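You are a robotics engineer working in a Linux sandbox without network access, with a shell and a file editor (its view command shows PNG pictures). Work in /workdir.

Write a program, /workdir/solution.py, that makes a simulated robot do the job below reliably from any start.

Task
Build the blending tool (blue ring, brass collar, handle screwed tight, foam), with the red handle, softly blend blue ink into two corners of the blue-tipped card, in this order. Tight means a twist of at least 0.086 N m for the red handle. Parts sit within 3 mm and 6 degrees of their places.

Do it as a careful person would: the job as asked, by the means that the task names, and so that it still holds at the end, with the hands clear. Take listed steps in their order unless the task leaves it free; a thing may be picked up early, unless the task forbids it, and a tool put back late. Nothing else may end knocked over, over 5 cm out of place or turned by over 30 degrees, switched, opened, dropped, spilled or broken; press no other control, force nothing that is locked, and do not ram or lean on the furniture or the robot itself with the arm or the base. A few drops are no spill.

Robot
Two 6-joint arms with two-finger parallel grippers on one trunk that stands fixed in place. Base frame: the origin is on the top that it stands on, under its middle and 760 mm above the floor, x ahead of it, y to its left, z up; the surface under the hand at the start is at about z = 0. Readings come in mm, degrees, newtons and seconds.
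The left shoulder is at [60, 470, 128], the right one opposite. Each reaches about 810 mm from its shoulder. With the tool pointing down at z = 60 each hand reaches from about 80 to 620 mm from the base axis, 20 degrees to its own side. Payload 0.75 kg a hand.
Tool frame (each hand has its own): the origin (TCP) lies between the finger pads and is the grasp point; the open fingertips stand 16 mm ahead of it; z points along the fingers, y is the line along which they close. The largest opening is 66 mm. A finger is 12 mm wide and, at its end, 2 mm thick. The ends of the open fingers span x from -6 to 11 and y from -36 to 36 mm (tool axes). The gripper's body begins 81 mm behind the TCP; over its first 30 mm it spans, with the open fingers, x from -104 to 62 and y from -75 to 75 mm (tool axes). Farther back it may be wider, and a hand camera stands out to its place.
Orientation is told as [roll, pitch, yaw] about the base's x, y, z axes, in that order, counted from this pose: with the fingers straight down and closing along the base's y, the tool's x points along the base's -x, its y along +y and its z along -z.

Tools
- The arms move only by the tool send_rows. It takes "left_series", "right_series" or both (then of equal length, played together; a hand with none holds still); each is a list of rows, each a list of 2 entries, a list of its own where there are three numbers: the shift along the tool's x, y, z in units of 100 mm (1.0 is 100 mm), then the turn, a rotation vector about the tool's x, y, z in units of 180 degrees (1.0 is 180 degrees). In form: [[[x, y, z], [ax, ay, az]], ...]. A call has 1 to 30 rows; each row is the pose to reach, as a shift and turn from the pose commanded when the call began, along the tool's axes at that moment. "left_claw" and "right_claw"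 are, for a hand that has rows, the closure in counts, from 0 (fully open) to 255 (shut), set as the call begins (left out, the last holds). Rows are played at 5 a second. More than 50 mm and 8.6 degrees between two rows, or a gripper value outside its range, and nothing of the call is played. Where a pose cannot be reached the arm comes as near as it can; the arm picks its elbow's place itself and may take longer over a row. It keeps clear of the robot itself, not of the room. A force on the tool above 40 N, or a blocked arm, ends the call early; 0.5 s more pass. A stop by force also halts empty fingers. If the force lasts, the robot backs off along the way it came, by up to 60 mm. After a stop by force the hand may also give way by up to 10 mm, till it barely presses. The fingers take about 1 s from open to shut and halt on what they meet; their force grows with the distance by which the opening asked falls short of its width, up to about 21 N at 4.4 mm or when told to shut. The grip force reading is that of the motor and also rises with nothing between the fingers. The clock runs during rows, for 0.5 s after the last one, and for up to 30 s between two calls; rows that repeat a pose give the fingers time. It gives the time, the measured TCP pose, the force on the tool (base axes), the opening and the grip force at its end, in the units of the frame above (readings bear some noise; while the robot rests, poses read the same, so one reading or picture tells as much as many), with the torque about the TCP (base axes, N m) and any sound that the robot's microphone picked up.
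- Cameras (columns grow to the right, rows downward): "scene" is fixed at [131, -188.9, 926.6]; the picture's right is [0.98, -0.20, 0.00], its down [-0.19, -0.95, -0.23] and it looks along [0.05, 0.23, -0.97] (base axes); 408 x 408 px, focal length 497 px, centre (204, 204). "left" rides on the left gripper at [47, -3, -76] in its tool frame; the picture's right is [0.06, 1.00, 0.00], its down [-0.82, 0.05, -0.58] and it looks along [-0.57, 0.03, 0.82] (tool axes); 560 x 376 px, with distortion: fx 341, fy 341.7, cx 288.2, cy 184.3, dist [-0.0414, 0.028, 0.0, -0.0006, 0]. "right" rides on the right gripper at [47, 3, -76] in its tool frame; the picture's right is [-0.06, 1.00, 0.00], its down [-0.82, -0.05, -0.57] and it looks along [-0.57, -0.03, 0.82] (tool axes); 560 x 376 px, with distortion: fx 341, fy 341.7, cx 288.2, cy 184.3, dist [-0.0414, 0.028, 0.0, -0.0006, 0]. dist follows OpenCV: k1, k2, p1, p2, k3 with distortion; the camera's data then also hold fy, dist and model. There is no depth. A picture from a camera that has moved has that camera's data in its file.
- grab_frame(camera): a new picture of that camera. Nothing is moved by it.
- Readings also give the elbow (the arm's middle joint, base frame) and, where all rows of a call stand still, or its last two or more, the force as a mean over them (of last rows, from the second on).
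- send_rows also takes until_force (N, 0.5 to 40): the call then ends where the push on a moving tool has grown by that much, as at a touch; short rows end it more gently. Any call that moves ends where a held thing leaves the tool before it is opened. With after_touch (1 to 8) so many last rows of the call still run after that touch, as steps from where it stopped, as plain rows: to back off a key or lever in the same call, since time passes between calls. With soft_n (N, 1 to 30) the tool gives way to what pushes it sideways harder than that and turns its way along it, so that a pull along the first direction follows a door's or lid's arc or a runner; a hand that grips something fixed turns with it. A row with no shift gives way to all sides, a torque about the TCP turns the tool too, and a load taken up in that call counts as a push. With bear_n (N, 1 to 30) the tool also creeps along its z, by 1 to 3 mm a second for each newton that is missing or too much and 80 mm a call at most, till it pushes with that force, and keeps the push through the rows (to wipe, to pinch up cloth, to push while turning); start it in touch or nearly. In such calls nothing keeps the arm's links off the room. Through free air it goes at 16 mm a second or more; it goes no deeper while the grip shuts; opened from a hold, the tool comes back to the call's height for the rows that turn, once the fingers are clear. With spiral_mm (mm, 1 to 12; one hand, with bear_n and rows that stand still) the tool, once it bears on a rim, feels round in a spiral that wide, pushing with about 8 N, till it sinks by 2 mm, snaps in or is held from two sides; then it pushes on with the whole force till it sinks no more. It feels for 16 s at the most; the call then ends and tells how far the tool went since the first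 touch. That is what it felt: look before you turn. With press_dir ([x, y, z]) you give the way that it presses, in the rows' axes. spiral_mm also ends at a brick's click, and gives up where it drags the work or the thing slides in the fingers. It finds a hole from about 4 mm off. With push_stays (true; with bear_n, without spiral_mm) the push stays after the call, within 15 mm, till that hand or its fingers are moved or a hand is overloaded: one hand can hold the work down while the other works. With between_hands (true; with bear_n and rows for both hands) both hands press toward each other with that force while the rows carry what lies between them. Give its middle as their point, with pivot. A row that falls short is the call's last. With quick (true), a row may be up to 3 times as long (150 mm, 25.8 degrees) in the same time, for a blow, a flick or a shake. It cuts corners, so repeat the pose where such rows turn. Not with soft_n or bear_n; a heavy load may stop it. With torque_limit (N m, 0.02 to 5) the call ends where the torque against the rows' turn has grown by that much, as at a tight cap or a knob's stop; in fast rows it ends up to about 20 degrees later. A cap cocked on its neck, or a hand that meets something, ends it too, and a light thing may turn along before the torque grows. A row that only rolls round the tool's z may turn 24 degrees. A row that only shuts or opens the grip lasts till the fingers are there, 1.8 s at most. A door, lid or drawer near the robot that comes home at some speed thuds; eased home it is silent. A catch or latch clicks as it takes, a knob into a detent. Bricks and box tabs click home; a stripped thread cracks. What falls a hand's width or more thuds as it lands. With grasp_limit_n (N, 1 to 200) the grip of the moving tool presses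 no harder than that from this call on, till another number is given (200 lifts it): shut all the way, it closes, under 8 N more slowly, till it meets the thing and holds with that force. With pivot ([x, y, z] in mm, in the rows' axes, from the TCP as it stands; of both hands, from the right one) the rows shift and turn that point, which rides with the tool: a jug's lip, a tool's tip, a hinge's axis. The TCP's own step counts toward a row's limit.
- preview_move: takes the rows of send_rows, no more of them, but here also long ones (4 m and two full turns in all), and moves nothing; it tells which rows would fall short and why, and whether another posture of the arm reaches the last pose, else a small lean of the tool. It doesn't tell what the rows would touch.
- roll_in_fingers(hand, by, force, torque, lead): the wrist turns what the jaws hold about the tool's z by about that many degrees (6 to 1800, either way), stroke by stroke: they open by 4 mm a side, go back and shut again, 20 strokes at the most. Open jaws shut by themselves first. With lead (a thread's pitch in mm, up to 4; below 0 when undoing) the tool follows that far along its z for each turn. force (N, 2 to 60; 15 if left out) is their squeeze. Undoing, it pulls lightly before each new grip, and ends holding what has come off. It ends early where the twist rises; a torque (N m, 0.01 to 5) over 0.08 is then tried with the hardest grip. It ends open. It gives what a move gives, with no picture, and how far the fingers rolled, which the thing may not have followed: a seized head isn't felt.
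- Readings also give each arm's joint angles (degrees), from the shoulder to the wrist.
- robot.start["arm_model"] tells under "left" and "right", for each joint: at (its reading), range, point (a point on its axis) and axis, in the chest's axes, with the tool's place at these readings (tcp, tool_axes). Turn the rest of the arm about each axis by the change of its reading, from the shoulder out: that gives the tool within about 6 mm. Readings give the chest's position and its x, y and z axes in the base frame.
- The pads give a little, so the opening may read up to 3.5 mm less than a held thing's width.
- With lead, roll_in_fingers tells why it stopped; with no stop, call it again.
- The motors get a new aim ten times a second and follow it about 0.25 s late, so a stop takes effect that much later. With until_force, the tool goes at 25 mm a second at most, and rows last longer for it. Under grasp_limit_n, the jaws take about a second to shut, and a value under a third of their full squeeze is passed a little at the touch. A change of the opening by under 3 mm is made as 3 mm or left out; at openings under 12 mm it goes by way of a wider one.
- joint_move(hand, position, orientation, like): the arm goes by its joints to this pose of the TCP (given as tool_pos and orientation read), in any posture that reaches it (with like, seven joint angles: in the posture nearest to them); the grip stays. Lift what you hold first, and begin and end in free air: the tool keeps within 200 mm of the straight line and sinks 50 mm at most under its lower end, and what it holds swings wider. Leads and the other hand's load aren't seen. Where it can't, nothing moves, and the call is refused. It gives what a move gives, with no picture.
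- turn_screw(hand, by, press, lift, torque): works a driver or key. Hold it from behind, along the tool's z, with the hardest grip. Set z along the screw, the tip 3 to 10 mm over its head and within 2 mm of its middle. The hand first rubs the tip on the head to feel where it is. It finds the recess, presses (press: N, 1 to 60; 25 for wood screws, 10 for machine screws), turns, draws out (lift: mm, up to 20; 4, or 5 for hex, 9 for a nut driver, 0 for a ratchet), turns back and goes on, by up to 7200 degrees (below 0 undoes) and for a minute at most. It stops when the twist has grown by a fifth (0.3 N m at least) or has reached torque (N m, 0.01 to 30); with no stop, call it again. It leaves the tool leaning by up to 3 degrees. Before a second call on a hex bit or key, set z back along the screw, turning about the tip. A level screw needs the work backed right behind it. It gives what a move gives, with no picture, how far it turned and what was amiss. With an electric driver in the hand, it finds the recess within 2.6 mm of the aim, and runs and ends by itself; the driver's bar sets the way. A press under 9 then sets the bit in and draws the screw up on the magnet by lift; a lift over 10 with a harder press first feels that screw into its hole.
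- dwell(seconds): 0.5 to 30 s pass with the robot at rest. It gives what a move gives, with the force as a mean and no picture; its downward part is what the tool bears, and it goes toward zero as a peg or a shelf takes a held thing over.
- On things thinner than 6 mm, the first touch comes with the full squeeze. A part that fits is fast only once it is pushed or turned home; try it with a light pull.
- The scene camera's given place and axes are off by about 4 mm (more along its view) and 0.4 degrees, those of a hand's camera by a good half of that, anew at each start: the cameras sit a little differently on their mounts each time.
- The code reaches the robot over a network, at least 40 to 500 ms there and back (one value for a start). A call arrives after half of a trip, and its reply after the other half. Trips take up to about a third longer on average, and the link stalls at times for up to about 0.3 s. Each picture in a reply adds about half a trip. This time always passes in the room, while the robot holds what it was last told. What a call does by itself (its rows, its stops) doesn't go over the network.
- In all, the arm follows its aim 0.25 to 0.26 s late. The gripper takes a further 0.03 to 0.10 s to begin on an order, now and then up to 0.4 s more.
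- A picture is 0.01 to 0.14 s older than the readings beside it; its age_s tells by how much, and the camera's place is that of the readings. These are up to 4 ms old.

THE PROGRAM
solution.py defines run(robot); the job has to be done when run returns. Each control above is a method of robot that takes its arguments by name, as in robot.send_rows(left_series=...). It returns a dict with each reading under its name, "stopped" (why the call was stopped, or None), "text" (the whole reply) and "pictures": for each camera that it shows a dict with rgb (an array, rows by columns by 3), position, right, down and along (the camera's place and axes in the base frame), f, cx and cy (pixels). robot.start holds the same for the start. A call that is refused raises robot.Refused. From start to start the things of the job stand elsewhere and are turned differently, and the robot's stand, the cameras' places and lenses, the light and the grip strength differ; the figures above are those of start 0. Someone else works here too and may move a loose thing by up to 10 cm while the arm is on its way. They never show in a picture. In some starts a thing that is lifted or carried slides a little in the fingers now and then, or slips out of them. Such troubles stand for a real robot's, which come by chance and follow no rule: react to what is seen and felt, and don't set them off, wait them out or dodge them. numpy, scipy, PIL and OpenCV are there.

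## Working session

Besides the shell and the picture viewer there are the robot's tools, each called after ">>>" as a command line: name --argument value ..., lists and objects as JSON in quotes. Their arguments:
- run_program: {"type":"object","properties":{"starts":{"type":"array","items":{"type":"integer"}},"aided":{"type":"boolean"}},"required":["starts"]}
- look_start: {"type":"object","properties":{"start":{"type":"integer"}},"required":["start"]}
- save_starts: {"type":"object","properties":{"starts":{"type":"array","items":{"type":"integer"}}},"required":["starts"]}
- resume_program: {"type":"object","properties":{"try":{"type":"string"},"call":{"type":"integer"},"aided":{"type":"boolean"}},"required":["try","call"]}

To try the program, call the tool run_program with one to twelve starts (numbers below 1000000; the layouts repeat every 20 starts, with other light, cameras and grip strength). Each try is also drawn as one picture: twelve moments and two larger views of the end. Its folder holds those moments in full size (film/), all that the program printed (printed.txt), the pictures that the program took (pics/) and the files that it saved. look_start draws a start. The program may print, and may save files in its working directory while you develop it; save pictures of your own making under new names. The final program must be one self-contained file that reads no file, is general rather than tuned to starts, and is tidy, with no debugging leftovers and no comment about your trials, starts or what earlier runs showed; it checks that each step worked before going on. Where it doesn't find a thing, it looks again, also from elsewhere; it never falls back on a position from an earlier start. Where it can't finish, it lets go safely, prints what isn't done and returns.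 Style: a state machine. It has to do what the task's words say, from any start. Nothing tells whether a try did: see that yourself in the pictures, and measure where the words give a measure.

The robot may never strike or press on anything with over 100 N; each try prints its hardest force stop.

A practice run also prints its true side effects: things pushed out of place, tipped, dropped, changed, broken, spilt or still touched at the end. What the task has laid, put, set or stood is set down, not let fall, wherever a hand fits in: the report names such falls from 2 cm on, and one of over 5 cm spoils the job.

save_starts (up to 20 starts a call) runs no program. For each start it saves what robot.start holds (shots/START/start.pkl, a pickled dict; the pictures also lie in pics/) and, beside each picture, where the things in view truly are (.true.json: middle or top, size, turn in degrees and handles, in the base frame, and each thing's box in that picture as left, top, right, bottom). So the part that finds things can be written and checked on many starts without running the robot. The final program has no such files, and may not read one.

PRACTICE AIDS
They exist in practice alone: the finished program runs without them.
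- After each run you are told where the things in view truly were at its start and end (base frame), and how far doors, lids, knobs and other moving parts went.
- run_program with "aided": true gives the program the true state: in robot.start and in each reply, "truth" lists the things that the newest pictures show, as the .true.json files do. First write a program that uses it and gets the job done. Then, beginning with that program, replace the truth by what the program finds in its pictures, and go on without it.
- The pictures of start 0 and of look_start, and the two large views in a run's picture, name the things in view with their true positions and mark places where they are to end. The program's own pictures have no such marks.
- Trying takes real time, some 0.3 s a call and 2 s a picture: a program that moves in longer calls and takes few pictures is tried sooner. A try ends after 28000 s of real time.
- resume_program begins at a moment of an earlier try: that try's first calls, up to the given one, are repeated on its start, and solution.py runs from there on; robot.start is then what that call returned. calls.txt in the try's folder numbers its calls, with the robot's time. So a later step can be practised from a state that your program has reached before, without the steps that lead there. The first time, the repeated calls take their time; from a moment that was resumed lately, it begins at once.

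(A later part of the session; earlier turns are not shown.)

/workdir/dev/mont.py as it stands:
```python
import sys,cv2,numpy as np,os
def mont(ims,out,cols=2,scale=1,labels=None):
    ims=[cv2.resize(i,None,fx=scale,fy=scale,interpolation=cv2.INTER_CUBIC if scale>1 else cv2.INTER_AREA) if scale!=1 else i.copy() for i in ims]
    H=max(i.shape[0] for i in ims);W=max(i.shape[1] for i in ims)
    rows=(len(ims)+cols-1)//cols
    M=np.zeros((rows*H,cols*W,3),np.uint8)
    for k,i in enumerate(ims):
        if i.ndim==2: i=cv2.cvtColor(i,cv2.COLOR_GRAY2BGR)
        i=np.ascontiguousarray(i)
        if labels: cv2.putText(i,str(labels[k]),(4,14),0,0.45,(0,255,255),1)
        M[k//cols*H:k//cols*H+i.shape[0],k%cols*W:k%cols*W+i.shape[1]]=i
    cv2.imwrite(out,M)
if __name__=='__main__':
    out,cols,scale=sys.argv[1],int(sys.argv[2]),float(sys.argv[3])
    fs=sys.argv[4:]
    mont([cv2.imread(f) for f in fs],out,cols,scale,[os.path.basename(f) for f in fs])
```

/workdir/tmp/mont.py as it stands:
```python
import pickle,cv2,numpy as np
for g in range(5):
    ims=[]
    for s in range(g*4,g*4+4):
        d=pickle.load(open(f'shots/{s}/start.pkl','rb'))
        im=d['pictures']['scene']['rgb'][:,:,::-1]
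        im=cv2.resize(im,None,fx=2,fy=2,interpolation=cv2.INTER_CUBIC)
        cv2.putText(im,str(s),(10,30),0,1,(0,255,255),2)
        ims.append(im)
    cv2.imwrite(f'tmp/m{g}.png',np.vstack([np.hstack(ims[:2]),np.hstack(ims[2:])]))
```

```bash
cd /workdir && cat src/30_calib.py src/40_fit.py src/45_parts.py
```

```text
# ---------------------------------------------------------------- calibration on the table's grain

CELL, GRID_ORIGIN, GRID_SHAPE = 1.5, np.array([20.0, -480.0]), (720, 380)


def table_colour(rgb):
    """Median log colour of the bare top: brightness, red over green, green over blue."""
    c = log_colour(blur(rgb.astype(np.float32), 1.0))[::3, ::3].reshape(-1, 3)
    brown = (c[:, 0] > 3.7) & (c[:, 0] < 5.2) & (c[:, 1] > 0.05) & (c[:, 1] < 0.55) & (np.abs(c[:, 2] - 0.22) < 0.28)
    return np.median(c[brown], 0) if brown.sum() > 50 else np.array([4.5, 0.25, 0.2])


def log_colour(rgb):
    g = np.log(rgb + 4.0)
    return np.stack([g.mean(-1), g[..., 0] - g[..., 1], g[..., 1] - g[..., 2]], -1)


class Grain:
    """The bare table top in one picture, seen from above and reduced to its fine pattern."""

    def __init__(self, camera):
        self.camera = camera
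        rows, cols = np.mgrid[:GRID_SHAPE[0], :GRID_SHAPE[1]]
        points = np.stack([GRID_ORIGIN[0] + CELL * cols, GRID_ORIGIN[1] + CELL * rows, 0.0 * rows], -1)
        self.pattern = np.zeros(GRID_SHAPE + (3,), np.float32)
        self.bare = np.zeros(GRID_SHAPE, np.float32)
        ys, xs = np.nonzero(self.shown(points[::8, ::8])[0])
        if len(ys):
            part = np.s_[max(8 * ys.min() - 8, 0):8 * ys.max() + 8, max(8 * xs.min() - 8, 0):8 * xs.max() + 8]
            self.pattern[part], self.bare[part] = self.extract(points[part])

    def shown(self, points):
        d = points - self.camera.p
        distance = np.linalg.norm(d, axis=-1)
        uv = self.camera.project(points)
        steep = (d @ self.camera.R[:, 2] > 0.4 * distance) & (self.camera.p[2] > 0.42 * distance)
        return self.camera.inside(uv, 3) & steep, uv, distance

    def extract(self, points):
        shown, uv, distance = self.shown(points)
        image = self.camera.rgb.astype(np.float32)
        top, pixels = sample(image, uv), CELL * self.camera.K[0, 0] / distance
        for limit, sigma in ((1.5, 0.9), (3.0, 1.8)):
            top = np.where((pixels > limit)[..., None], sample(blur(image, sigma), uv), top)
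        colour = log_colour(top).astype(np.float32)
        smooth = blur(colour, 0.8)
        bare = shown & (np.abs(smooth - table_colour(self.camera.rgb)) < [0.5, 0.15, 0.16]).all(-1)
        weight = bare.astype(np.float32)
        bare &= np.abs(smooth[..., 0] - blur(smooth[..., 0] * weight, 10) / (blur(weight, 10) + 1e-3)) < 0.25
        weight = cv2.erode(bare.astype(np.float32), np.ones((5, 5)))
        colour *= weight[..., None] * np.float32([1.0, 1.5, 1.2])
        fine, coarse = (blur(colour, s) / (blur(weight, s)[..., None] + 1e-3) for s in (1.1, 4.0))
        pattern = (fine - coarse) * weight[..., None]
        power = blur((pattern ** 2).sum(-1), 8) / (blur(weight, 8) + 1e-3)
        return pattern / np.sqrt(power + 1e-5)[..., None], weight

    def match(self, other, half, reach, most=90):
        """Pairs of table points, in this view and the other, that show the same patch of grain."""
        n, pairs = half + reach, []
        box = (2 * half + 1,) * 2
        good = (cv2.blur(self.bare, box) > 0.55) & (cv2.blur(other.bare, box) > 0.5)
        good[:n], good[-n - 1:], good[:, :n], good[:, -n - 1:] = False, False, False, False
        step = max(9, int(math.sqrt(good.sum() / most)))
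        power = (other.pattern ** 2).sum(-1)
        offsets = np.mgrid[-half:half + 1, -half:half + 1][::-1]
        for y, x in np.argwhere(good[::step, ::step]) * step:
            near, wide = np.s_[y - half:y + half + 1, x - half:x + half + 1], np.s_[y - n:y + n + 1, x - n:x + n + 1]
            own = (self.pattern[near] ** 2).sum() + 1e-6
            score = cv2.matchTemplate(other.pattern[wide], self.pattern[near], cv2.TM_CCORR)
            score /= np.sqrt(own * np.maximum(cv2.matchTemplate(power[wide], self.bare[near], cv2.TM_CCORR), own / 2))
            _, best, _, (i, j) = cv2.minMaxLoc(score)
            if best < 0.3 or not (0 < i < 2 * reach and 0 < j < 2 * reach):
                continue
            shift = np.array([i + peak_offset(*score[j, i - 1:i + 2]), j + peak_offset(*score[j - 1:j + 2, i])]) - reach
            middle = np.array([x, y]) + (offsets * self.bare[near]).sum((1, 2)) / self.bare[near].sum()
            pairs.append(np.r_[GRID_ORIGIN + CELL * middle, 0, GRID_ORIGIN + CELL * (middle + shift), 0])
        return np.array(pairs).reshape(-1, 2, 3)

    def rays(self, points):
        return (points - self.camera.p) @ self.camera.R


def peak_offset(before, peak, after):
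    return 0.5 * (before - after) / np.minimum(before - 2 * peak + after, -1e-9)


class View:
    """A picture of the calibration, with the joint readings that belong to it."""

    def __init__(self, picture, arm, q):
        self.picture, self.arm, self.q, self.grain = picture, arm, q, None


class Calibration:
    """Fits the errors of both arms so that all views agree on the table's grain."""
    SPREAD = np.r_[Arm.ERROR_SPREAD, Arm.ERROR_SPREAD]
    SIZE = len(SPREAD)

    def __init__(self, arms):
        self.arms, self.views, self.links, self.information = arms, [], [], np.eye(self.SIZE)

    def state(self):
        return np.r_[self.arms[0].error, self.arms[1].error] / self.SPREAD

    def adopt(self, state):
        self.arms[0].error, self.arms[1].error = np.split(state * self.SPREAD, 2)

    def columns(self, view):
        return np.split(np.arange(self.SIZE), 2)[self.arms.index(view.arm)]

    def place(self, view, state):
        return view.arm.camera_pose(view.q, (state * self.SPREAD)[self.columns(view)])

    def grain(self, view):
        camera = Camera(view.picture, *view.arm.camera_pose(view.q))
        old = view.grain and view.grain.camera
        if not old or norm(old.p - camera.p) + camera.p[2] * norm(turn_of(old.R @ camera.R.T)) > 2.5:
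            view.grain = Grain(camera)
        return view.grain

    def sensitivities(self, views):
        """Each view's place and axes, and how they change with the state."""
        state, found = self.state(), {}
        for view in views:
            p, R = self.place(view, state)
            change = np.zeros((6, self.SIZE))
            for k in self.columns(view):
                p1, R1 = self.place(view, state + 1e-3 * np.eye(self.SIZE)[k])
                D = R1 @ R.T
                change[:, k] = np.r_[p1 - p, D[2, 1], D[0, 2], D[1, 0]] * 1e3
            found[view] = p, R, change
        return found

    @staticmethod
    def ground(rays, p, R, change):
        """Where rays meet the table, and how that changes with the state."""
        d = rays @ R.T
        d *= -p[2] / d[:, 2:]
        slide = np.eye(3)[:2] - (d[:, :2] / d[:, 2:])[:, :, None] * UP
        swing = np.cross(np.eye(3)[None], d[:, None]).transpose(0, 2, 1)
        return (p + d)[:, :2], slide @ change[:3] + slide @ swing @ change[3:]

    def gaps(self, link, places):
        (a, Ja), (b, Jb) = (self.ground(rays, *places[view]) for view, rays in link)
        return a - b, Ja - Jb

    def fit(self, tolerance, rounds=3):
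        for _ in range(rounds):
            places = self.sensitivities(self.views)
            H, g = np.eye(self.SIZE), self.state()
            for link in self.links:
                gap, J = self.gaps(link, places)
                weight = np.repeat((1 + (gap ** 2).sum(1) / tolerance ** 2) ** -2.0, 2) * min(1.5, 75 / len(gap))
                J = J.reshape(-1, self.SIZE)
                H, g = H + J.T @ (J * weight[:, None]), g + J.T @ (weight * gap.ravel())
            self.adopt(self.state() - np.linalg.solve(H, g))
            self.information = H

    def consensus(self, links, places):
        """Shift the state to where most of these rough matches agree."""
        gap, J = (np.concatenate(part) for part in zip(*(self.gaps(link, places) for link in links)))
        spread = np.linalg.inv(self.information)
        rng, best = np.random.default_rng(0), (-1e9, None)
        for _ in range(500):
            chosen = rng.choice(len(gap), 3, replace=False)
            A = J[chosen].reshape(6, self.SIZE)
            step = -spread @ A.T @ np.linalg.solve(A @ spread @ A.T + 3 * np.eye(6), gap[chosen].ravel())
            score = np.exp(-((gap + J @ step) ** 2).sum(1) / 15).sum() - 0.05 * step @ self.information @ step
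            if score > best[0]:
                best = score, step
        self.adopt(self.state() + best[1])

    def doubt(self, view, other):
        """By how many mm the table that two views share may still lie apart in them."""
        cells = np.argwhere(self.grain(view).bare * self.grain(other).bare)[::100, ::-1]
        points = np.c_[GRID_ORIGIN + CELL * cells, np.zeros(len(cells))]
        link = [(v, v.grain.rays(points)) for v in (view, other)]
        J = self.gaps(link, self.sensitivities([view, other]))[1].reshape(-1, self.SIZE)
        return math.sqrt((J.T * np.linalg.solve(self.information, J.T)).sum(0).mean())

    def link(self, view, others):
        """Match a view with the others that it overlaps most; tells whether enough matches agree."""
        overlap = {other: (self.grain(view).bare * self.grain(other).bare).sum() for other in others}
        partners = [other for other in sorted(others, key=overlap.get)[:-4:-1] if overlap[other] > 1500]
        if not partners:
            return False
        doubt, kept, before = self.doubt(view, partners[0]), self.links, (self.state(), self.information)
        for half, reach, tolerance in [(16, 30, 5.0)] * (doubt > 2.5) + [(14, 9, 2.0)] * (doubt > 0.6) + [(12, 4, 0.9)]:
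            matches = [(other, self.grain(view).match(self.grain(other), half, reach)) for other in partners]
            links = [((view, view.grain.rays(pairs[:, 0])), (other, other.grain.rays(pairs[:, 1])))
                     for other, pairs in matches if len(pairs) >= 6]
            if not links:
                break
            if reach > 4:
                self.consensus(links, self.sensitivities(partners + [view]))
            self.links = kept + links
            self.fit(tolerance)
        places = self.sensitivities(partners + [view])
        gaps = np.concatenate([np.linalg.norm(self.gaps(link, places)[0], axis=1) for link in links] + [[]])
        if (gaps < 1.2).sum() >= max(12, 0.5 * len(gaps)):
            return True
        self.links, self.information = kept, before[1]
        self.adopt(before[0])
        return False

    def own_views(self, arm):
        return [view for view in self.views if view.arm is arm]

    def add(self, view):
        """Take a view into the fit of its arm; tells whether it agrees with the earlier ones."""
        others = self.own_views(view.arm)
        self.views.append(view)
        if others and not self.link(view, others):
            self.views.pop()
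        return view in self.views

    def join(self):
        """Bring both arms into one frame."""
        first, second = (self.own_views(arm) for arm in self.arms)
        return sum(self.link(view, second) for view in first[:4]) >= 2

# ---------------------------------------------------------------- fitting turned parts to pictures

class Shape:
    """A turned part: its outline from foot to top, and the circles that show as edges, as (height, radius)."""

    def __init__(self, outline, rims):
        self.outline, self.rims = np.array(outline, float), rims
        self.radius, self.height = self.outline[:, 1].max(), self.outline[-1, 0]

    def pierced(self, points, ways, axis):
        """Which rays, from points counted from the foot, run through the part."""
        spots = points[:, None] + np.geomspace(1.0, 90.0, 22)[:, None] * ways[:, None]
        h = spots @ axis
        r = np.sqrt(np.maximum((spots ** 2).sum(-1) - h * h, 0))
        below, above = (np.interp(h + d, *self.outline.T, left=0, right=0) for d in (-0.15, 0.15))
        return (r < np.minimum(below, above) - 0.2).any(1)

    def contour(self, fit, eye, silhouette=False):
        """Points of the edges seen from the eye, the way each runs, and the way out of the part."""
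        axis, view = fit.axis, eye - fit.foot
        across = view - (view @ axis) * axis
        reach = max(norm(across), 1e-6)
        e1 = across / reach if reach > 1e-6 else unit(np.cross(axis, [0.6, 0.8, 0]))
        e2 = np.cross(axis, e1)
        points, runs, outs = [], [], []
        for height, radius in self.rims:
            count = 36 if radius > 5 else 12
            phi = (np.arange(count) + 0.5) * 2 * math.pi / count
            radial = np.outer(np.cos(phi), e1) + np.outer(np.sin(phi), e2)
            points.append(height * axis + radius * radial)
            runs.append(np.cross(axis, radial))
            outs.append(radial + (axis if height else -axis))
        for (h0, r0), (h1, r1) in zip(self.outline[:-1], self.outline[1:]):
            length = math.hypot(h1 - h0, r1 - r0)
            n_radial, n_axial = (h1 - h0) / length, (r0 - r1) / length
            count = max(1, round(length / 2.5)) if n_radial > 0.1 else 0
            for t in (np.arange(count) + 0.5) / max(count, 1):
                h, r = h0 + t * (h1 - h0), r0 + t * (r1 - r0)
                cos = (r * n_radial - n_axial * (view @ axis - h)) / (n_radial * reach)
                if abs(cos) < 0.98:
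                    radial = cos * e1 + np.outer([1, -1], math.sqrt(1 - cos * cos) * e2)
                    normal = n_radial * radial + n_axial * axis
                    points.append(h * axis + r * radial)
                    runs.append(np.cross(normal, (view - points[-1]) / norm(view)))
                    outs.append(normal)
        points, runs, outs = np.concatenate(points), np.concatenate(runs), np.concatenate(outs)
        ways = (view - points) / np.linalg.norm(view - points, axis=1, keepdims=True)
        seen = ~self.pierced(points, ways, axis)
        if silhouette:
            seen &= ~self.pierced(points, -ways, axis)
        return fit.foot + points[seen], runs[seen], outs[seen]

    def under(self, other, seat):
        """The shape of this part with another one sitting on it at the height `seat`."""
        top = seat + other.height
        outline = [p for p in self.outline if p[0] < seat] + [(seat, self.outline[self.outline[:, 0] == seat, 1].max())]
        outline += list(other.outline + [seat, 0])
        if self.height > top:
            outline += [(top, np.interp(top, *self.outline.T))] + [p for p in self.outline if p[0] > top]
        return Shape(outline, self.rims + [(h + seat, r) for h, r in other.rims])


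def washer(radius, height, hole=0.0):
    holes = [(0, hole), (height, hole)] if hole else []
    return Shape([(0, radius), (height, radius)], [(0, radius), (height, radius)] + holes)


class Shot(Camera):
    """A hand camera's picture; knows which of its pixels the fingers hide."""

    def __init__(self, picture, arm, q, width):
        super().__init__(picture, *arm.camera_pose(q))
        self.tool, self.width = arm.pose(q), width
        self.prepare()

    def prepare(self):
        width = self.width
        self.image = blur(self.rgb.astype(np.float32), 0.7)
        self.free = np.ones(self.rgb.shape[:2], np.uint8)
        p, R = self.tool
        for side in (-1, 1):
            corners = [(x, side * (width / 2 + y), z) for z, xs, ys in
                       ((17.5, (-4.5, 9.5), (-0.5, 3.5)), (-8, (-14, 15), (0, 16)), (-35, (-25, 20), (0, 28)))
                       for x in xs for y in ys]
            outline = cv2.convexHull(self.project(p + np.array(corners) @ R.T).astype(np.int32))
            cv2.fillConvexPoly(self.free, outline, 0)
        self.free = cv2.erode(self.free, np.ones((5, 5))).astype(np.float32)
        self.maps = {}


class Fit:
    """Where a part lies: the middle of its foot, its axis, and the share of its edges that the pictures confirm."""

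    def __init__(self, foot, axis=UP, support=0.0):
        self.foot, self.axis, self.support = np.array(foot, float), unit(axis), support

    def at(self, height):
        return self.foot + height * self.axis

    @property
    def tilt(self):
        return angle_between(self.axis, UP * (1 if self.axis[2] >= 0 else -1))


def edge_offsets(shot, shape, fit, window, likeness=None):
    """For each contour point in view: its image normal and how many pixels off the picture's edge lies."""
    points, runs, outs = shape.contour(fit, shot.p, likeness is not None)
    uv = shot.project(points)
    along = shot.project(points + 0.1 * runs) - uv
    normal = np.stack([along[:, 1], -along[:, 0]], -1) / (np.linalg.norm(along, axis=1, keepdims=True) + 1e-9)
    normal *= np.where(((shot.project(points + 0.1 * outs) - uv) * normal).sum(1) < 0, -1, 1)[:, None]
    steps = np.arange(-window - 1.5, window + 1.6, 0.5)
    lines = uv[:, None] + steps[:, None] * normal[:, None]
    seen = shot.inside(uv, 3) & (sample(shot.free, uv[None])[0] > 0.5)
    if not seen.any():
        return points[:0], normal[:0], np.zeros(0), np.zeros(0), len(points)
    lines = lines[seen]
    if likeness is None:
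        profile = sample(shot.image, lines)
        slope = np.linalg.norm(profile[:, 2:] - profile[:, :-2], axis=-1) / (6 + 0.03 * profile[:, 1:-1].sum(-1) / 3)
    else:
        profile = sample(likeness, lines)
        slope = np.maximum(profile[:, :-2] - profile[:, 2:], 0) / 0.1
    slope *= sample(shot.free, lines)[:, 1:-1]
    steps = steps[1:-1]
    peaks = (slope[:, 1:-1] >= slope[:, :-2]) & (slope[:, 1:-1] > slope[:, 2:])
    best = 1 + np.argmax(peaks * np.sqrt(slope[:, 1:-1]) * np.exp(-0.7 * (steps[1:-1] / window) ** 2), axis=1)
    k = np.arange(len(best))
    offset = steps[best] + 0.5 * np.clip(peak_offset(slope[k, best - 1], slope[k, best], slope[k, best + 1]), -1, 1)
    return points[seen], normal[seen], offset, np.clip(slope[k, best] - 0.3, 0, 1) * peaks[k, best - 1], len(points)


def refine(shots, shape, fit, windows, likeness=None, spread=(10, 10, 10, 30)):
    """Move a fit onto the edges in the shots; `spread` is how far (mm, degrees) it may stray from the start."""
    start, fit = fit, Fit(fit.foot, fit.axis)
    prior = 1 / np.r_[spread[:3], [math.radians(spread[3])] * 3] ** 2
    for window in windows:
        H = np.diag(prior)
        g = prior * np.r_[start.foot - fit.foot, np.cross(fit.axis, start.axis)]
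        agree, seen, total = 0.0, 0, 0
        for shot in shots:
            pixels = max(2.0, window * shot.scale(fit.foot))
            points, normal, offset, strength, count = edge_offsets(
                shot, shape, fit, pixels, likeness and likeness(shot))
            total += count
            if not len(points):
                continue
            uv = shot.project(points)
            shift = np.stack([((shot.project(points + 0.1 * e) - uv) * normal).sum(1) * 10 for e in np.eye(3)], -1)
            J = np.c_[shift, np.cross(points - fit.foot, shift)]
            weight = strength / (1 + (offset / (0.35 * pixels)) ** 2) / max(1.0, 0.3 * pixels) ** 2
            H, g = H + J.T @ (J * weight[:, None]), g + J.T @ (weight * offset)
            agree += (strength * np.exp(-0.5 * (offset / (0.5 + 0.25 * shot.scale(fit.foot))) ** 2)).sum()
            seen += len(points)
        step = np.linalg.solve(H, g)
        fit = Fit(fit.foot + step[:3], turn(step[3:]) @ fit.axis, agree / max(seen, 0.6 * total, 1))
    return fit



def scan(shot, shape, fit, reach):
    """Slide a fit sideways, by up to `reach` mm, to where its contour lies best on the picture's edges."""
    points, runs, _ = shape.contour(fit, shot.p)
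    uv = shot.project(points)
    along = shot.project(points + 0.1 * runs) - uv
    normal = np.stack([along[:, 1], -along[:, 0]], -1) / (np.linalg.norm(along, axis=1, keepdims=True) + 1e-9)
    step = max(0.8, 1.0 / shot.scale(fit.foot))
    ticks = np.arange(-(reach // step), reach // step + 1) * step
    shifts = np.array([(x, y, 0.0) for x in ticks for y in ticks if math.hypot(x, y) <= reach])
    spots = shot.project(points + shifts[:, None])
    inner, outer = (sample(shot.image, spots + side * 1.2 * normal) for side in (-1, 1))
    slope = np.linalg.norm(outer - inner, axis=-1) / (12 + 0.02 * (outer + inner).sum(-1))
    score = (np.minimum(slope, 1) * sample(shot.free, spots) * shot.inside(spots, 2)).mean(1)
    return Fit(fit.foot + shifts[np.argmax(score)], fit.axis, score.max())

# ---------------------------------------------------------------- the parts

RING = washer(12.5, 8, 2.7)
COLLAR = washer(9.5, 8, 2.6)
FOAM = washer(15.4, 5.6)
HEAD = Shape([(0, 15.4), (18, 15.6), (19, 14.4), (19, 2.5), (42, 2.5), (43, 1.6)], [(0, 15.4), (18, 15.6), (43, 1.6)])
HANDLE = Shape([(0, 8.6), (11.5, 8.6), (15, 7.3), (19, 6.6), (23, 6.45), (28, 6.8), (34, 7.7), (40, 8.7),
                (45, 9.15), (50, 8.7), (53.5, 7.2), (55.3, 5), (56, 2)], [(0, 8.6)])
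```

```bash
cd /workdir && cat dev/ck.py dev/ebase.py dev/c1.py dev/viz.py
```

```text
import pickle, time, os
np.set_printoptions(precision=2,suppress=True,linewidth=200)
class Rec:
    """dev wrapper: logs every call"""
    def __init__(s,robot):
        s._r=robot; s.start=robot.start; s.Refused=robot.Refused; s.log=[('start',{},robot.start)]; s.n=0; s.T={}; s.eat(robot.start)
    def eat(s,o):
        for t in o.get('truth',[]): s.T[t['name']]=t
    def __getattr__(s,name):
        f=getattr(s._r,name)
        def g(**kw):
            s.n+=1; o=f(**kw); s.eat(o); s.log.append((name,kw,{k:v for k,v in o.items() if k!='text' or name not in('send_rows','grab_frame')})); return o
        return g
    def note(s,*a): s.log.append(('note',a,{}))
class Pk(pickle.Pickler):
    def persistent_id(s,o): return 'robot' if isinstance(o,Rec) else None
    def reducer_override(s,o):
        if isinstance(o,type) or type(o).__name__ not in globals() or not isinstance(globals()[type(o).__name__],type) or isinstance(o,Rotation): return NotImplemented
        return (dict,(),None,None,iter([('__cls__',type(o).__name__),('__id__',id(o)),('d',{k:v for k,v in o.__dict__.items() if k not in('grain','maps','image','free')})]))
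def revive(o,memo):
    if isinstance(o,dict) and '__cls__' in o:
        if id(o) not in memo:
            c=globals()[o['__cls__']]; x=memo[id(o)]=c.__new__(c)
            x.__dict__.update({k:revive(v,memo) for k,v in o['d'].items()})
            if c is View: x.grain=None
            if c is Shot: x.prepare()
        return memo[id(o)]
    if isinstance(o,dict): return {k:revive(v,memo) for k,v in o.items()}
    if isinstance(o,(list,tuple)): return type(o)(revive(v,memo) for v in o)
    return o
def dump(name,o): Pk(open(name,'wb')).dump(o)
def load(name,robot=None):
    u=type('U',(pickle.Unpickler,),{'persistent_load':lambda s,p:robot})(open(name,'rb')); raw=u.load(); return revive(raw,{})
def checkpoint(robot,name,state):
    dump(f'ck_{name}.pkl',(robot.n,robot.T,state)); print(f'[ck {name} call {robot.n}]')
def restore(robot,path):
    robot.n,T,state=load('/workdir/runs/'+path+'.pkl',robot); robot.T={**T,**robot.T}; return state
def run(robot):
    robot=Rec(robot)
    try: main(robot)
    finally: dump('log.pkl',robot.log)
W=(4,4,3,2,1,.7,.5,.5)
def shoot(a):
    p=a.snap(); return Shot(p,a,a.q.copy(),a.width)
def redness(s):
    if 'red' not in s.maps: s.maps['red']=np.clip((s.image[...,0]-s.image[...,1])/(s.image.sum(-1)+10)/.45,0,1)
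    return s.maps['red']
def counts(w): return int(np.clip(255*(1-w/66),0,255))
def calib(a,cal):
    c=np.array([260,-130,0] if a.hand=='right' else [260,110,0]); V=[]
    for dx,dy,z,yaw,lean,side in[(-40,0,220,0,-15,0),(-20,-60,180,45,0,0),(-20,60,170,-45,-10,0),(60,60,130,-110,-25,0),(40,-60,120,110,15,0),(0,0,130,20,-10,28),(0,0,130,-20,-10,-28),(-40,0,110,0,25,0)]:
        p=c+[dx,dy,z]; Q=turn(heading(yaw)*math.radians(side))@tool_pose(yaw,lean)
        try: a.move(p,Q)
        except Trouble as e: print(e); continue
        v=View(a.snap(),a,a.q.copy()); print(cal.add(v),end=' ')
    print(a.error[:3],np.degrees(a.error[3:12]),a.error[12:15])
def pull_in(a,p,Q):
    p=np.array(p,float)
    for k in range(30):
        if a.posture(p,Q) is not None: break
        p=p+5*unit(at_height(a.shoulder-p,0))
    return p
def travel(a,p,Q,safe=90):
    now,axes=a.pose(); path=[]; q=None
    for pp,QQ in ([(pull_in(a,at_height(now,safe),axes),axes)] if now[2]<safe-5 else [])+([(pull_in(a,at_height(p,safe),Q),Q)] if p[2]<safe-5 else [])+[(np.array(p,float),Q)]:
        path+=a.line(pp,QQ,start=q); q=path[-1]
    a.follow(path)
def rough(robot,a,shot,name,shape,z=None):
    c=np.array(robot.T[name]['centre'],float)
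    if z is not None: c[2]=z
    return refine([shot],shape,scan(shot,shape,Fit(c),14),(1.5,1,.7,.5),spread=(5,5,.2,.01))
def look(robot,a,name,shape,z=None,h=70):
    S=[]
    for yaw in(70,0):
        c=np.array(robot.T[name]['centre'],float)
        travel(a,pull_in(a,at_height(c,h),tool_pose(yaw)),tool_pose(yaw),70); S.append(shoot(a))
    f=refine(S,shape,rough(robot,a,S[-1],name,shape,z),(1,.7,.5,.5),spread=(5,5,.2,.01))
    print(name,f.foot,f.axis,'%.2f'%f.support,'truth',robot.T[name]['centre']); robot.note('fit',S,shape,f); return f
def down_to(a,p,Q,tol=.8,pt=np.zeros(3)):
    a.move(p,Q,step=5)
    for k in range(3):
        if a.miss(p,Q,pt)[1]<tol: break
        a.move(p,Q,step=5)
def look_handle(robot,a,h=80):
    S=[]
    for yaw in(70,0):
        c=np.array(robot.T['red handle']['centre'],float)
        travel(a,pull_in(a,at_height(c,h),tool_pose(yaw)),tool_pose(yaw),70); S.append(shoot(a))
    s=S[-1]; m=redness(s)>.6; n,lab,st,ce=cv2.connectedComponentsWithStats(m.astype(np.uint8)); k=1+np.argmax(st[1:,4])
    P=s.hit(np.argwhere(lab==k)[:,::-1],9); mu=P.mean(0); ax=np.linalg.eigh(np.cov(P.T))[1][:,2]
    F=[refine(S,HANDLE,Fit(mu-28*ax*g,ax*g),W,redness) for g in(1,-1)]; f=max(F,key=lambda f:f.support)
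    f2=refine(S,HANDLE,f,(1,.7,.5,.5))
    print('handle',f.foot,f.axis,[x.support for x in F],f2.foot,f2.axis,f2.support); robot.note('fit',S,HANDLE,f); return f
def in_hand(robot,a,shape,loc,ax,like=None,spread=(3,3,3,6),w=W):
    s=shoot(a); tp,tR=s.tool
    g=refine([s],shape,Fit(tp+tR@loc,tR@ax),w,like,spread); robot.note('fit',[s],shape,g)
    l2,a2=tR.T@(g.foot-tp),tR.T@g.axis; print('in hand',loc,l2,ax,a2,'%.2f'%g.support); return l2,a2
H1=HEAD.under(RING,19); H2=H1.under(COLLAR,27); H3=H2.under(HANDLE,35)
def tr(robot,*names): return ' '.join(f"{k[-6:]} {robot.T[k]['centre']} y{robot.T[k]['yaw']} t{robot.T[k]['tilt']}" for k in names)
def extra(a): return a.reply['text'].split('chest axes')[-1].split(']]')[-1].strip()
ROLL=np.radians([0,0,0,0,0,1])
def shift(a,d):
    J=a.chain.jacobian(a.q); return np.linalg.solve(J,np.r_[d,0,0,0])
def twist(robot,a,n=6):
    v=[]
    for k in range(n):
        o=robot.dwell(seconds=.5); v.append([read_rotation(o['right_orientation'])[:,2]@o['right_moment'],read_rotation(o['left_orientation'])[:,0]@o['left_moment']])
    return np.round(np.mean(v,0),3).tolist(),np.round(np.std(v,0),3).tolist()
def with_roll(a,p,Q,deg):
    q=a.posture(p,Q); return Q@turn([0,0,math.radians(deg)-q[5]])
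KP=np.degrees([5,5,5,1.2,1.2,.1])
def press(a,F,q=None):
    q=a.q if q is None else q
    t=a.chain.jacobian(q)[:3].T@(-F*UP)/1000; lead=a.lag.mean(0)
    for j in(1,2): lead[j]=a.lag[int(t[j]>0),j]
    a.send([q+lead+t/KP])
def touch(a,p,Q,pt):
    a.move(p+[0,0,12],Q,step=15); a.move(p+[0,0,4],Q,step=4); a.settle(p+[0,0,4],Q,.6,1.5,pt)
    for dz in(0,-2,-4,-6):
        a.follow(a.line(p+[0,0,dz],Q,3),free=False); m=a.miss(p+[0,0,dz],Q,pt)
        if m[1]>2 and dz<0: break
    return a.miss(p,Q,pt)


def look_pose(arm, point, R, distance, off_axis=22):
    way = R @ [-math.sin(math.radians(off_axis)), 0, math.cos(math.radians(off_axis))]
    return point - distance * way - R @ arm.mount[0]
POSES=[(0,-10,0,230),(30,0,0,220),(-45,-15,0,220),(105,5,0,225),(-75,-15,0,210),(45,-10,28,230),(55,0,-28,240),(0,25,0,260)]
def park(a): a.move([300,480*a.side,280],tool_pose(0))
def main(robot):
    L,R=Arm(robot,'left'),Arm(robot,'right'); cal=Calibration([L,R]); park(L); D=dict(survey={},hover={},truth={})
    for a in(R,L):
        t=time.process_time(); ok=[]; S=[]
        for yaw,lean,tip,d in POSES:
            yaw*=-a.side; Q=turn(heading(yaw)*math.radians(-a.side*tip))@tool_pose(yaw,lean)
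            a.move(look_pose(a,np.array([270,60*a.side,0.]),Q,d),Q); ok.append(int(cal.add(View(a.snap(),a,a.q.copy()))))
        for x,y,yaw in ([(290,10,-85),(150,-135,0),(290,-290,90),(430,-135,180)] if a is R else [(290,50,80),(170,230,0),(280,400,-90)]):
            a.move([x,y,220],tool_pose(yaw,-10)); v=View(a.snap(),a,a.q.copy()); ok.append(int(cal.add(v))); S.append(v)
        print(a.hand,''.join(map(str,ok)),'%.0fs'%(time.process_time()-t),a.error[:3],np.degrees(a.error[3:12])); D['survey'][a.hand]=S
        if a is R:
            D['truth']=dict(robot.T)
            for name in('blue ring','brass collar','wooden head','red handle','fresh foam disc'):
                D['hover'][name]=[]
                for yaw in(90,0):
                    c=np.array(robot.T[name]['centre'],float); Q=tool_pose(yaw)
                    travel(a,pull_in(a,at_height(c,80),Q),Q,80); D['hover'][name].append(View(a.snap(),a,a.q.copy()))
            a.move(a.pose()[0]+[0,0,80],a.pose()[1]); park(a)
    print('join',cal.join(),L.error[:3],R.error[:3]); D['end']=dict(robot.T); dump('data.pkl',(L,R,D))
from mont import mont
def overlay(shot,items,size=45,z=4,sil=False):
    c=shot.project(items[0][1].at(items[0][0].height/2)); r=size*shot.scale(items[0][1].foot)/2; S=z*60
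    k=S/(2*r); M=np.array([[k,0,S/2-k*c[0]],[0,k,S/2-k*c[1]]])
    im=cv2.warpAffine(np.ascontiguousarray(shot.rgb[:,:,::-1]),M,(S,S),flags=cv2.INTER_CUBIC)
    for shape,fit in items:
        for u in shot.project(shape.contour(fit,shot.p,sil)[0]):
            v=M@np.r_[u,1]; cv2.circle(im,(int(round(v[0])),int(round(v[1]))),1,(0,255,0),-1)
    return im
def replay(run,ncal=8):
    import pickle
    L=pickle.load(open(f'runs/{run}/log.pkl','rb'))
    class Rb: start=L[0][2]
    arms=[Arm(Rb,'left'),Arm(Rb,'right')]; A=dict(left=arms[0],right=arms[1]); V={'left':[],'right':[]}; T={}; cal=None
    for n,kw,o in L:
        for t in o.get('truth',[]): T.setdefault(t['name'],t)
        if 'left_tool_pos' in o:
            for a in arms:a.read(o)
        if n=='start': continue
        for c,p in o.get('pictures',{}).items():
            if c=='scene': cal=cal or Calibration(arms,p)
            else: v=View(p,A[c],A[c].q.copy()); v.width=A[c].width; V[c].append(v)
    return L,A,V,T,cal
def scatter(x,y,c=None,title='',S=340):
    im=np.full((S,S,3),255,np.uint8); x0,x1,y0,y1=x.min(),x.max(),y.min(),y.max(); f=lambda a,b:(int(10+(a-x0)/(x1-x0)*(S-20)),int(S-10-(b-y0)/(y1-y0)*(S-30)))
    cv2.line(im,f(x0,0),f(x1,0),(200,200,200)); cv2.line(im,f(0,y0),f(0,y1),(200,200,200))
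    for k in range(len(x)): cv2.circle(im,f(x[k],y[k]),2,(0,0,0) if c is None else c[k],-1)
    cv2.putText(im,'%s x%.2f..%.2f y%.2f..%.2f'%(title,x0,x1,y0,y1),(4,12),0,.42,(0,0,0)); return im
```

```bash
cd /workdir && cat dev/e26.py dev/mont.py
```

```text
def tq(a): return np.round(a.reply[a.hand+'_ft_force'],1)
def card(robot): return robot.T['white card with a blue corner']['own_corners']
def resync(L): L.aim=L.q+L.lag.mean(0); L.aim[1:3]=L.q[1:3]+L.lag[0,1:3]
def zrow(z): return [[0,0,z/100],[0,0,0]]
def tap(robot,L,p,Q,F=3):
    L.move(p+[0,0,35],Q,step=12); L.move(p+[0,0,12],Q,step=5); L.send([L.aim+shift(L,[0,0,-2])],1)
    L.read(robot.send_rows(left_series=[zrow(k) for k in range(1,21)]+[zrow(-15),zrow(-30),zrow(-30)],until_force=F,after_touch=3)); resync(L)
    L.move(p+[0,0,45],Q,step=10)

def probe(L,p,Q,step=1.5):
    L.move(p+[0,0,25],Q); L.move(p+[0,0,5],Q,step=6); out=[]; z=L.pose()[0][2]; stuck=0
    for k in range(14):
        L.send([L.aim+shift(L,[0,0,-step])],1); now=L.pose()[0][2]; out.append((now-p[2],tq(L)[2]))
        stuck=stuck+1 if z-now<.45*step else 0; z=now
        if stuck==2: break
    print(np.array(out).T); L.move(at_height(p,z+12),Q,step=4); return out[-2][0]+p[2]
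def spot(k):
    u,v=(k*0.7548777+.5)%1,(k*0.5698403+.5)%1
    d=-5+33*u**1.3; return d,(2*v-1)*(5+.7*max(d,0))
def brush(L,spots,Q,d):
    q=L.q; path=[]; last=L.pose()[0]
    for k,p in enumerate(spots):
        u=Q[:,1]*(-1)**k; a=p-7*u+[0,0,7]; n=max(2,math.ceil(norm(a-last)/12))
        for x in [last+(a-last)*j/n for j in range(1,n+1)]+[p+s*u+z*UP for s,z in((-6,3),(-4,-d),(0,-d),(4,-d),(6,3),(7,7))]:
            q=L.solve(x,Q,q); path.append(q)
        last=x
        if k%2: L.follow(path,free=False,rest=1); path=[]; q=L.q
def main(robot):
    L,R,cal,loc=restore(robot,'030_start0/ck_atpad'); Q0=tool_pose(0)
    pad=np.array([267+4,321+8,15.])-Q0@loc
    for i,taps,d in((3,2,1.5),(0,1,3)):
        C=np.array(card(robot)); Q=tool_pose(bearing(C[i]-L.shoulder)); o=np.array([4,8,.5])-Q@loc
        L.move(at_height(C[i]+o,110),Q,step=15); z=probe(L,C[i]+o,Q); L.move(at_height(C[i]+o,110),Q,step=15); print(card(robot))
        for j in range(taps): L.move(pad+[0,0,50],Q0,step=15); tap(robot,L,pad,Q0)
        for k in range(4):
            C=np.array(card(robot)); c=at_height(C[i]+o,z); inw=unit(unit(C[i-1]-C[i])+unit(C[(i+1)%4]-C[i]))
            S=[c+a*inw+b*np.cross(UP,inw) for a,b in map(spot,range(6*k,6*k+6))]
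            L.move(S[0]+[0,0,50],Q,step=15); L.move(S[0]+[0,0,15],Q,step=10); brush(L,S,Q,d)
            side=np.sign(inw@Q[:,1]); L.move(at_height(c+20*inw-55*side*Q[:,1],130),Q,step=15); shoot(L); print(np.array(card(robot))[:,:2].ravel(),robot.T['wooden head']['tilt'])
    L.move([330,330,120],Q0,step=15); R.claw(0); R.move([290,90,130],tool_pose(90,10)); shoot(R)
import sys,cv2,numpy as np,os
def mont(ims,out,cols=2,scale=1,labels=None):
    ims=[cv2.resize(i,None,fx=scale,fy=scale,interpolation=cv2.INTER_CUBIC if scale>1 else cv2.INTER_AREA) if scale!=1 else i.copy() for i in ims]
    H=max(i.shape[0] for i in ims);W=max(i.shape[1] for i in ims)
    rows=(len(ims)+cols-1)//cols
    M=np.zeros((rows*H,cols*W,3),np.uint8)
    for k,i in enumerate(ims):
        if i.ndim==2: i=cv2.cvtColor(i,cv2.COLOR_GRAY2BGR)
        i=np.ascontiguousarray(i)
        if labels: cv2.putText(i,str(labels[k]),(4,14),0,0.45,(0,255,255),1)
        M[k//cols*H:k//cols*H+i.shape[0],k%cols*W:k%cols*W+i.shape[1]]=i
    cv2.imwrite(out,M)
if __name__=='__main__':
    out,cols,scale=sys.argv[1],int(sys.argv[2]),float(sys.argv[3])
    fs=sys.argv[4:]
    mont([cv2.imread(f) for f in fs],out,cols,scale,[os.path.basename(f) for f in fs])
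```

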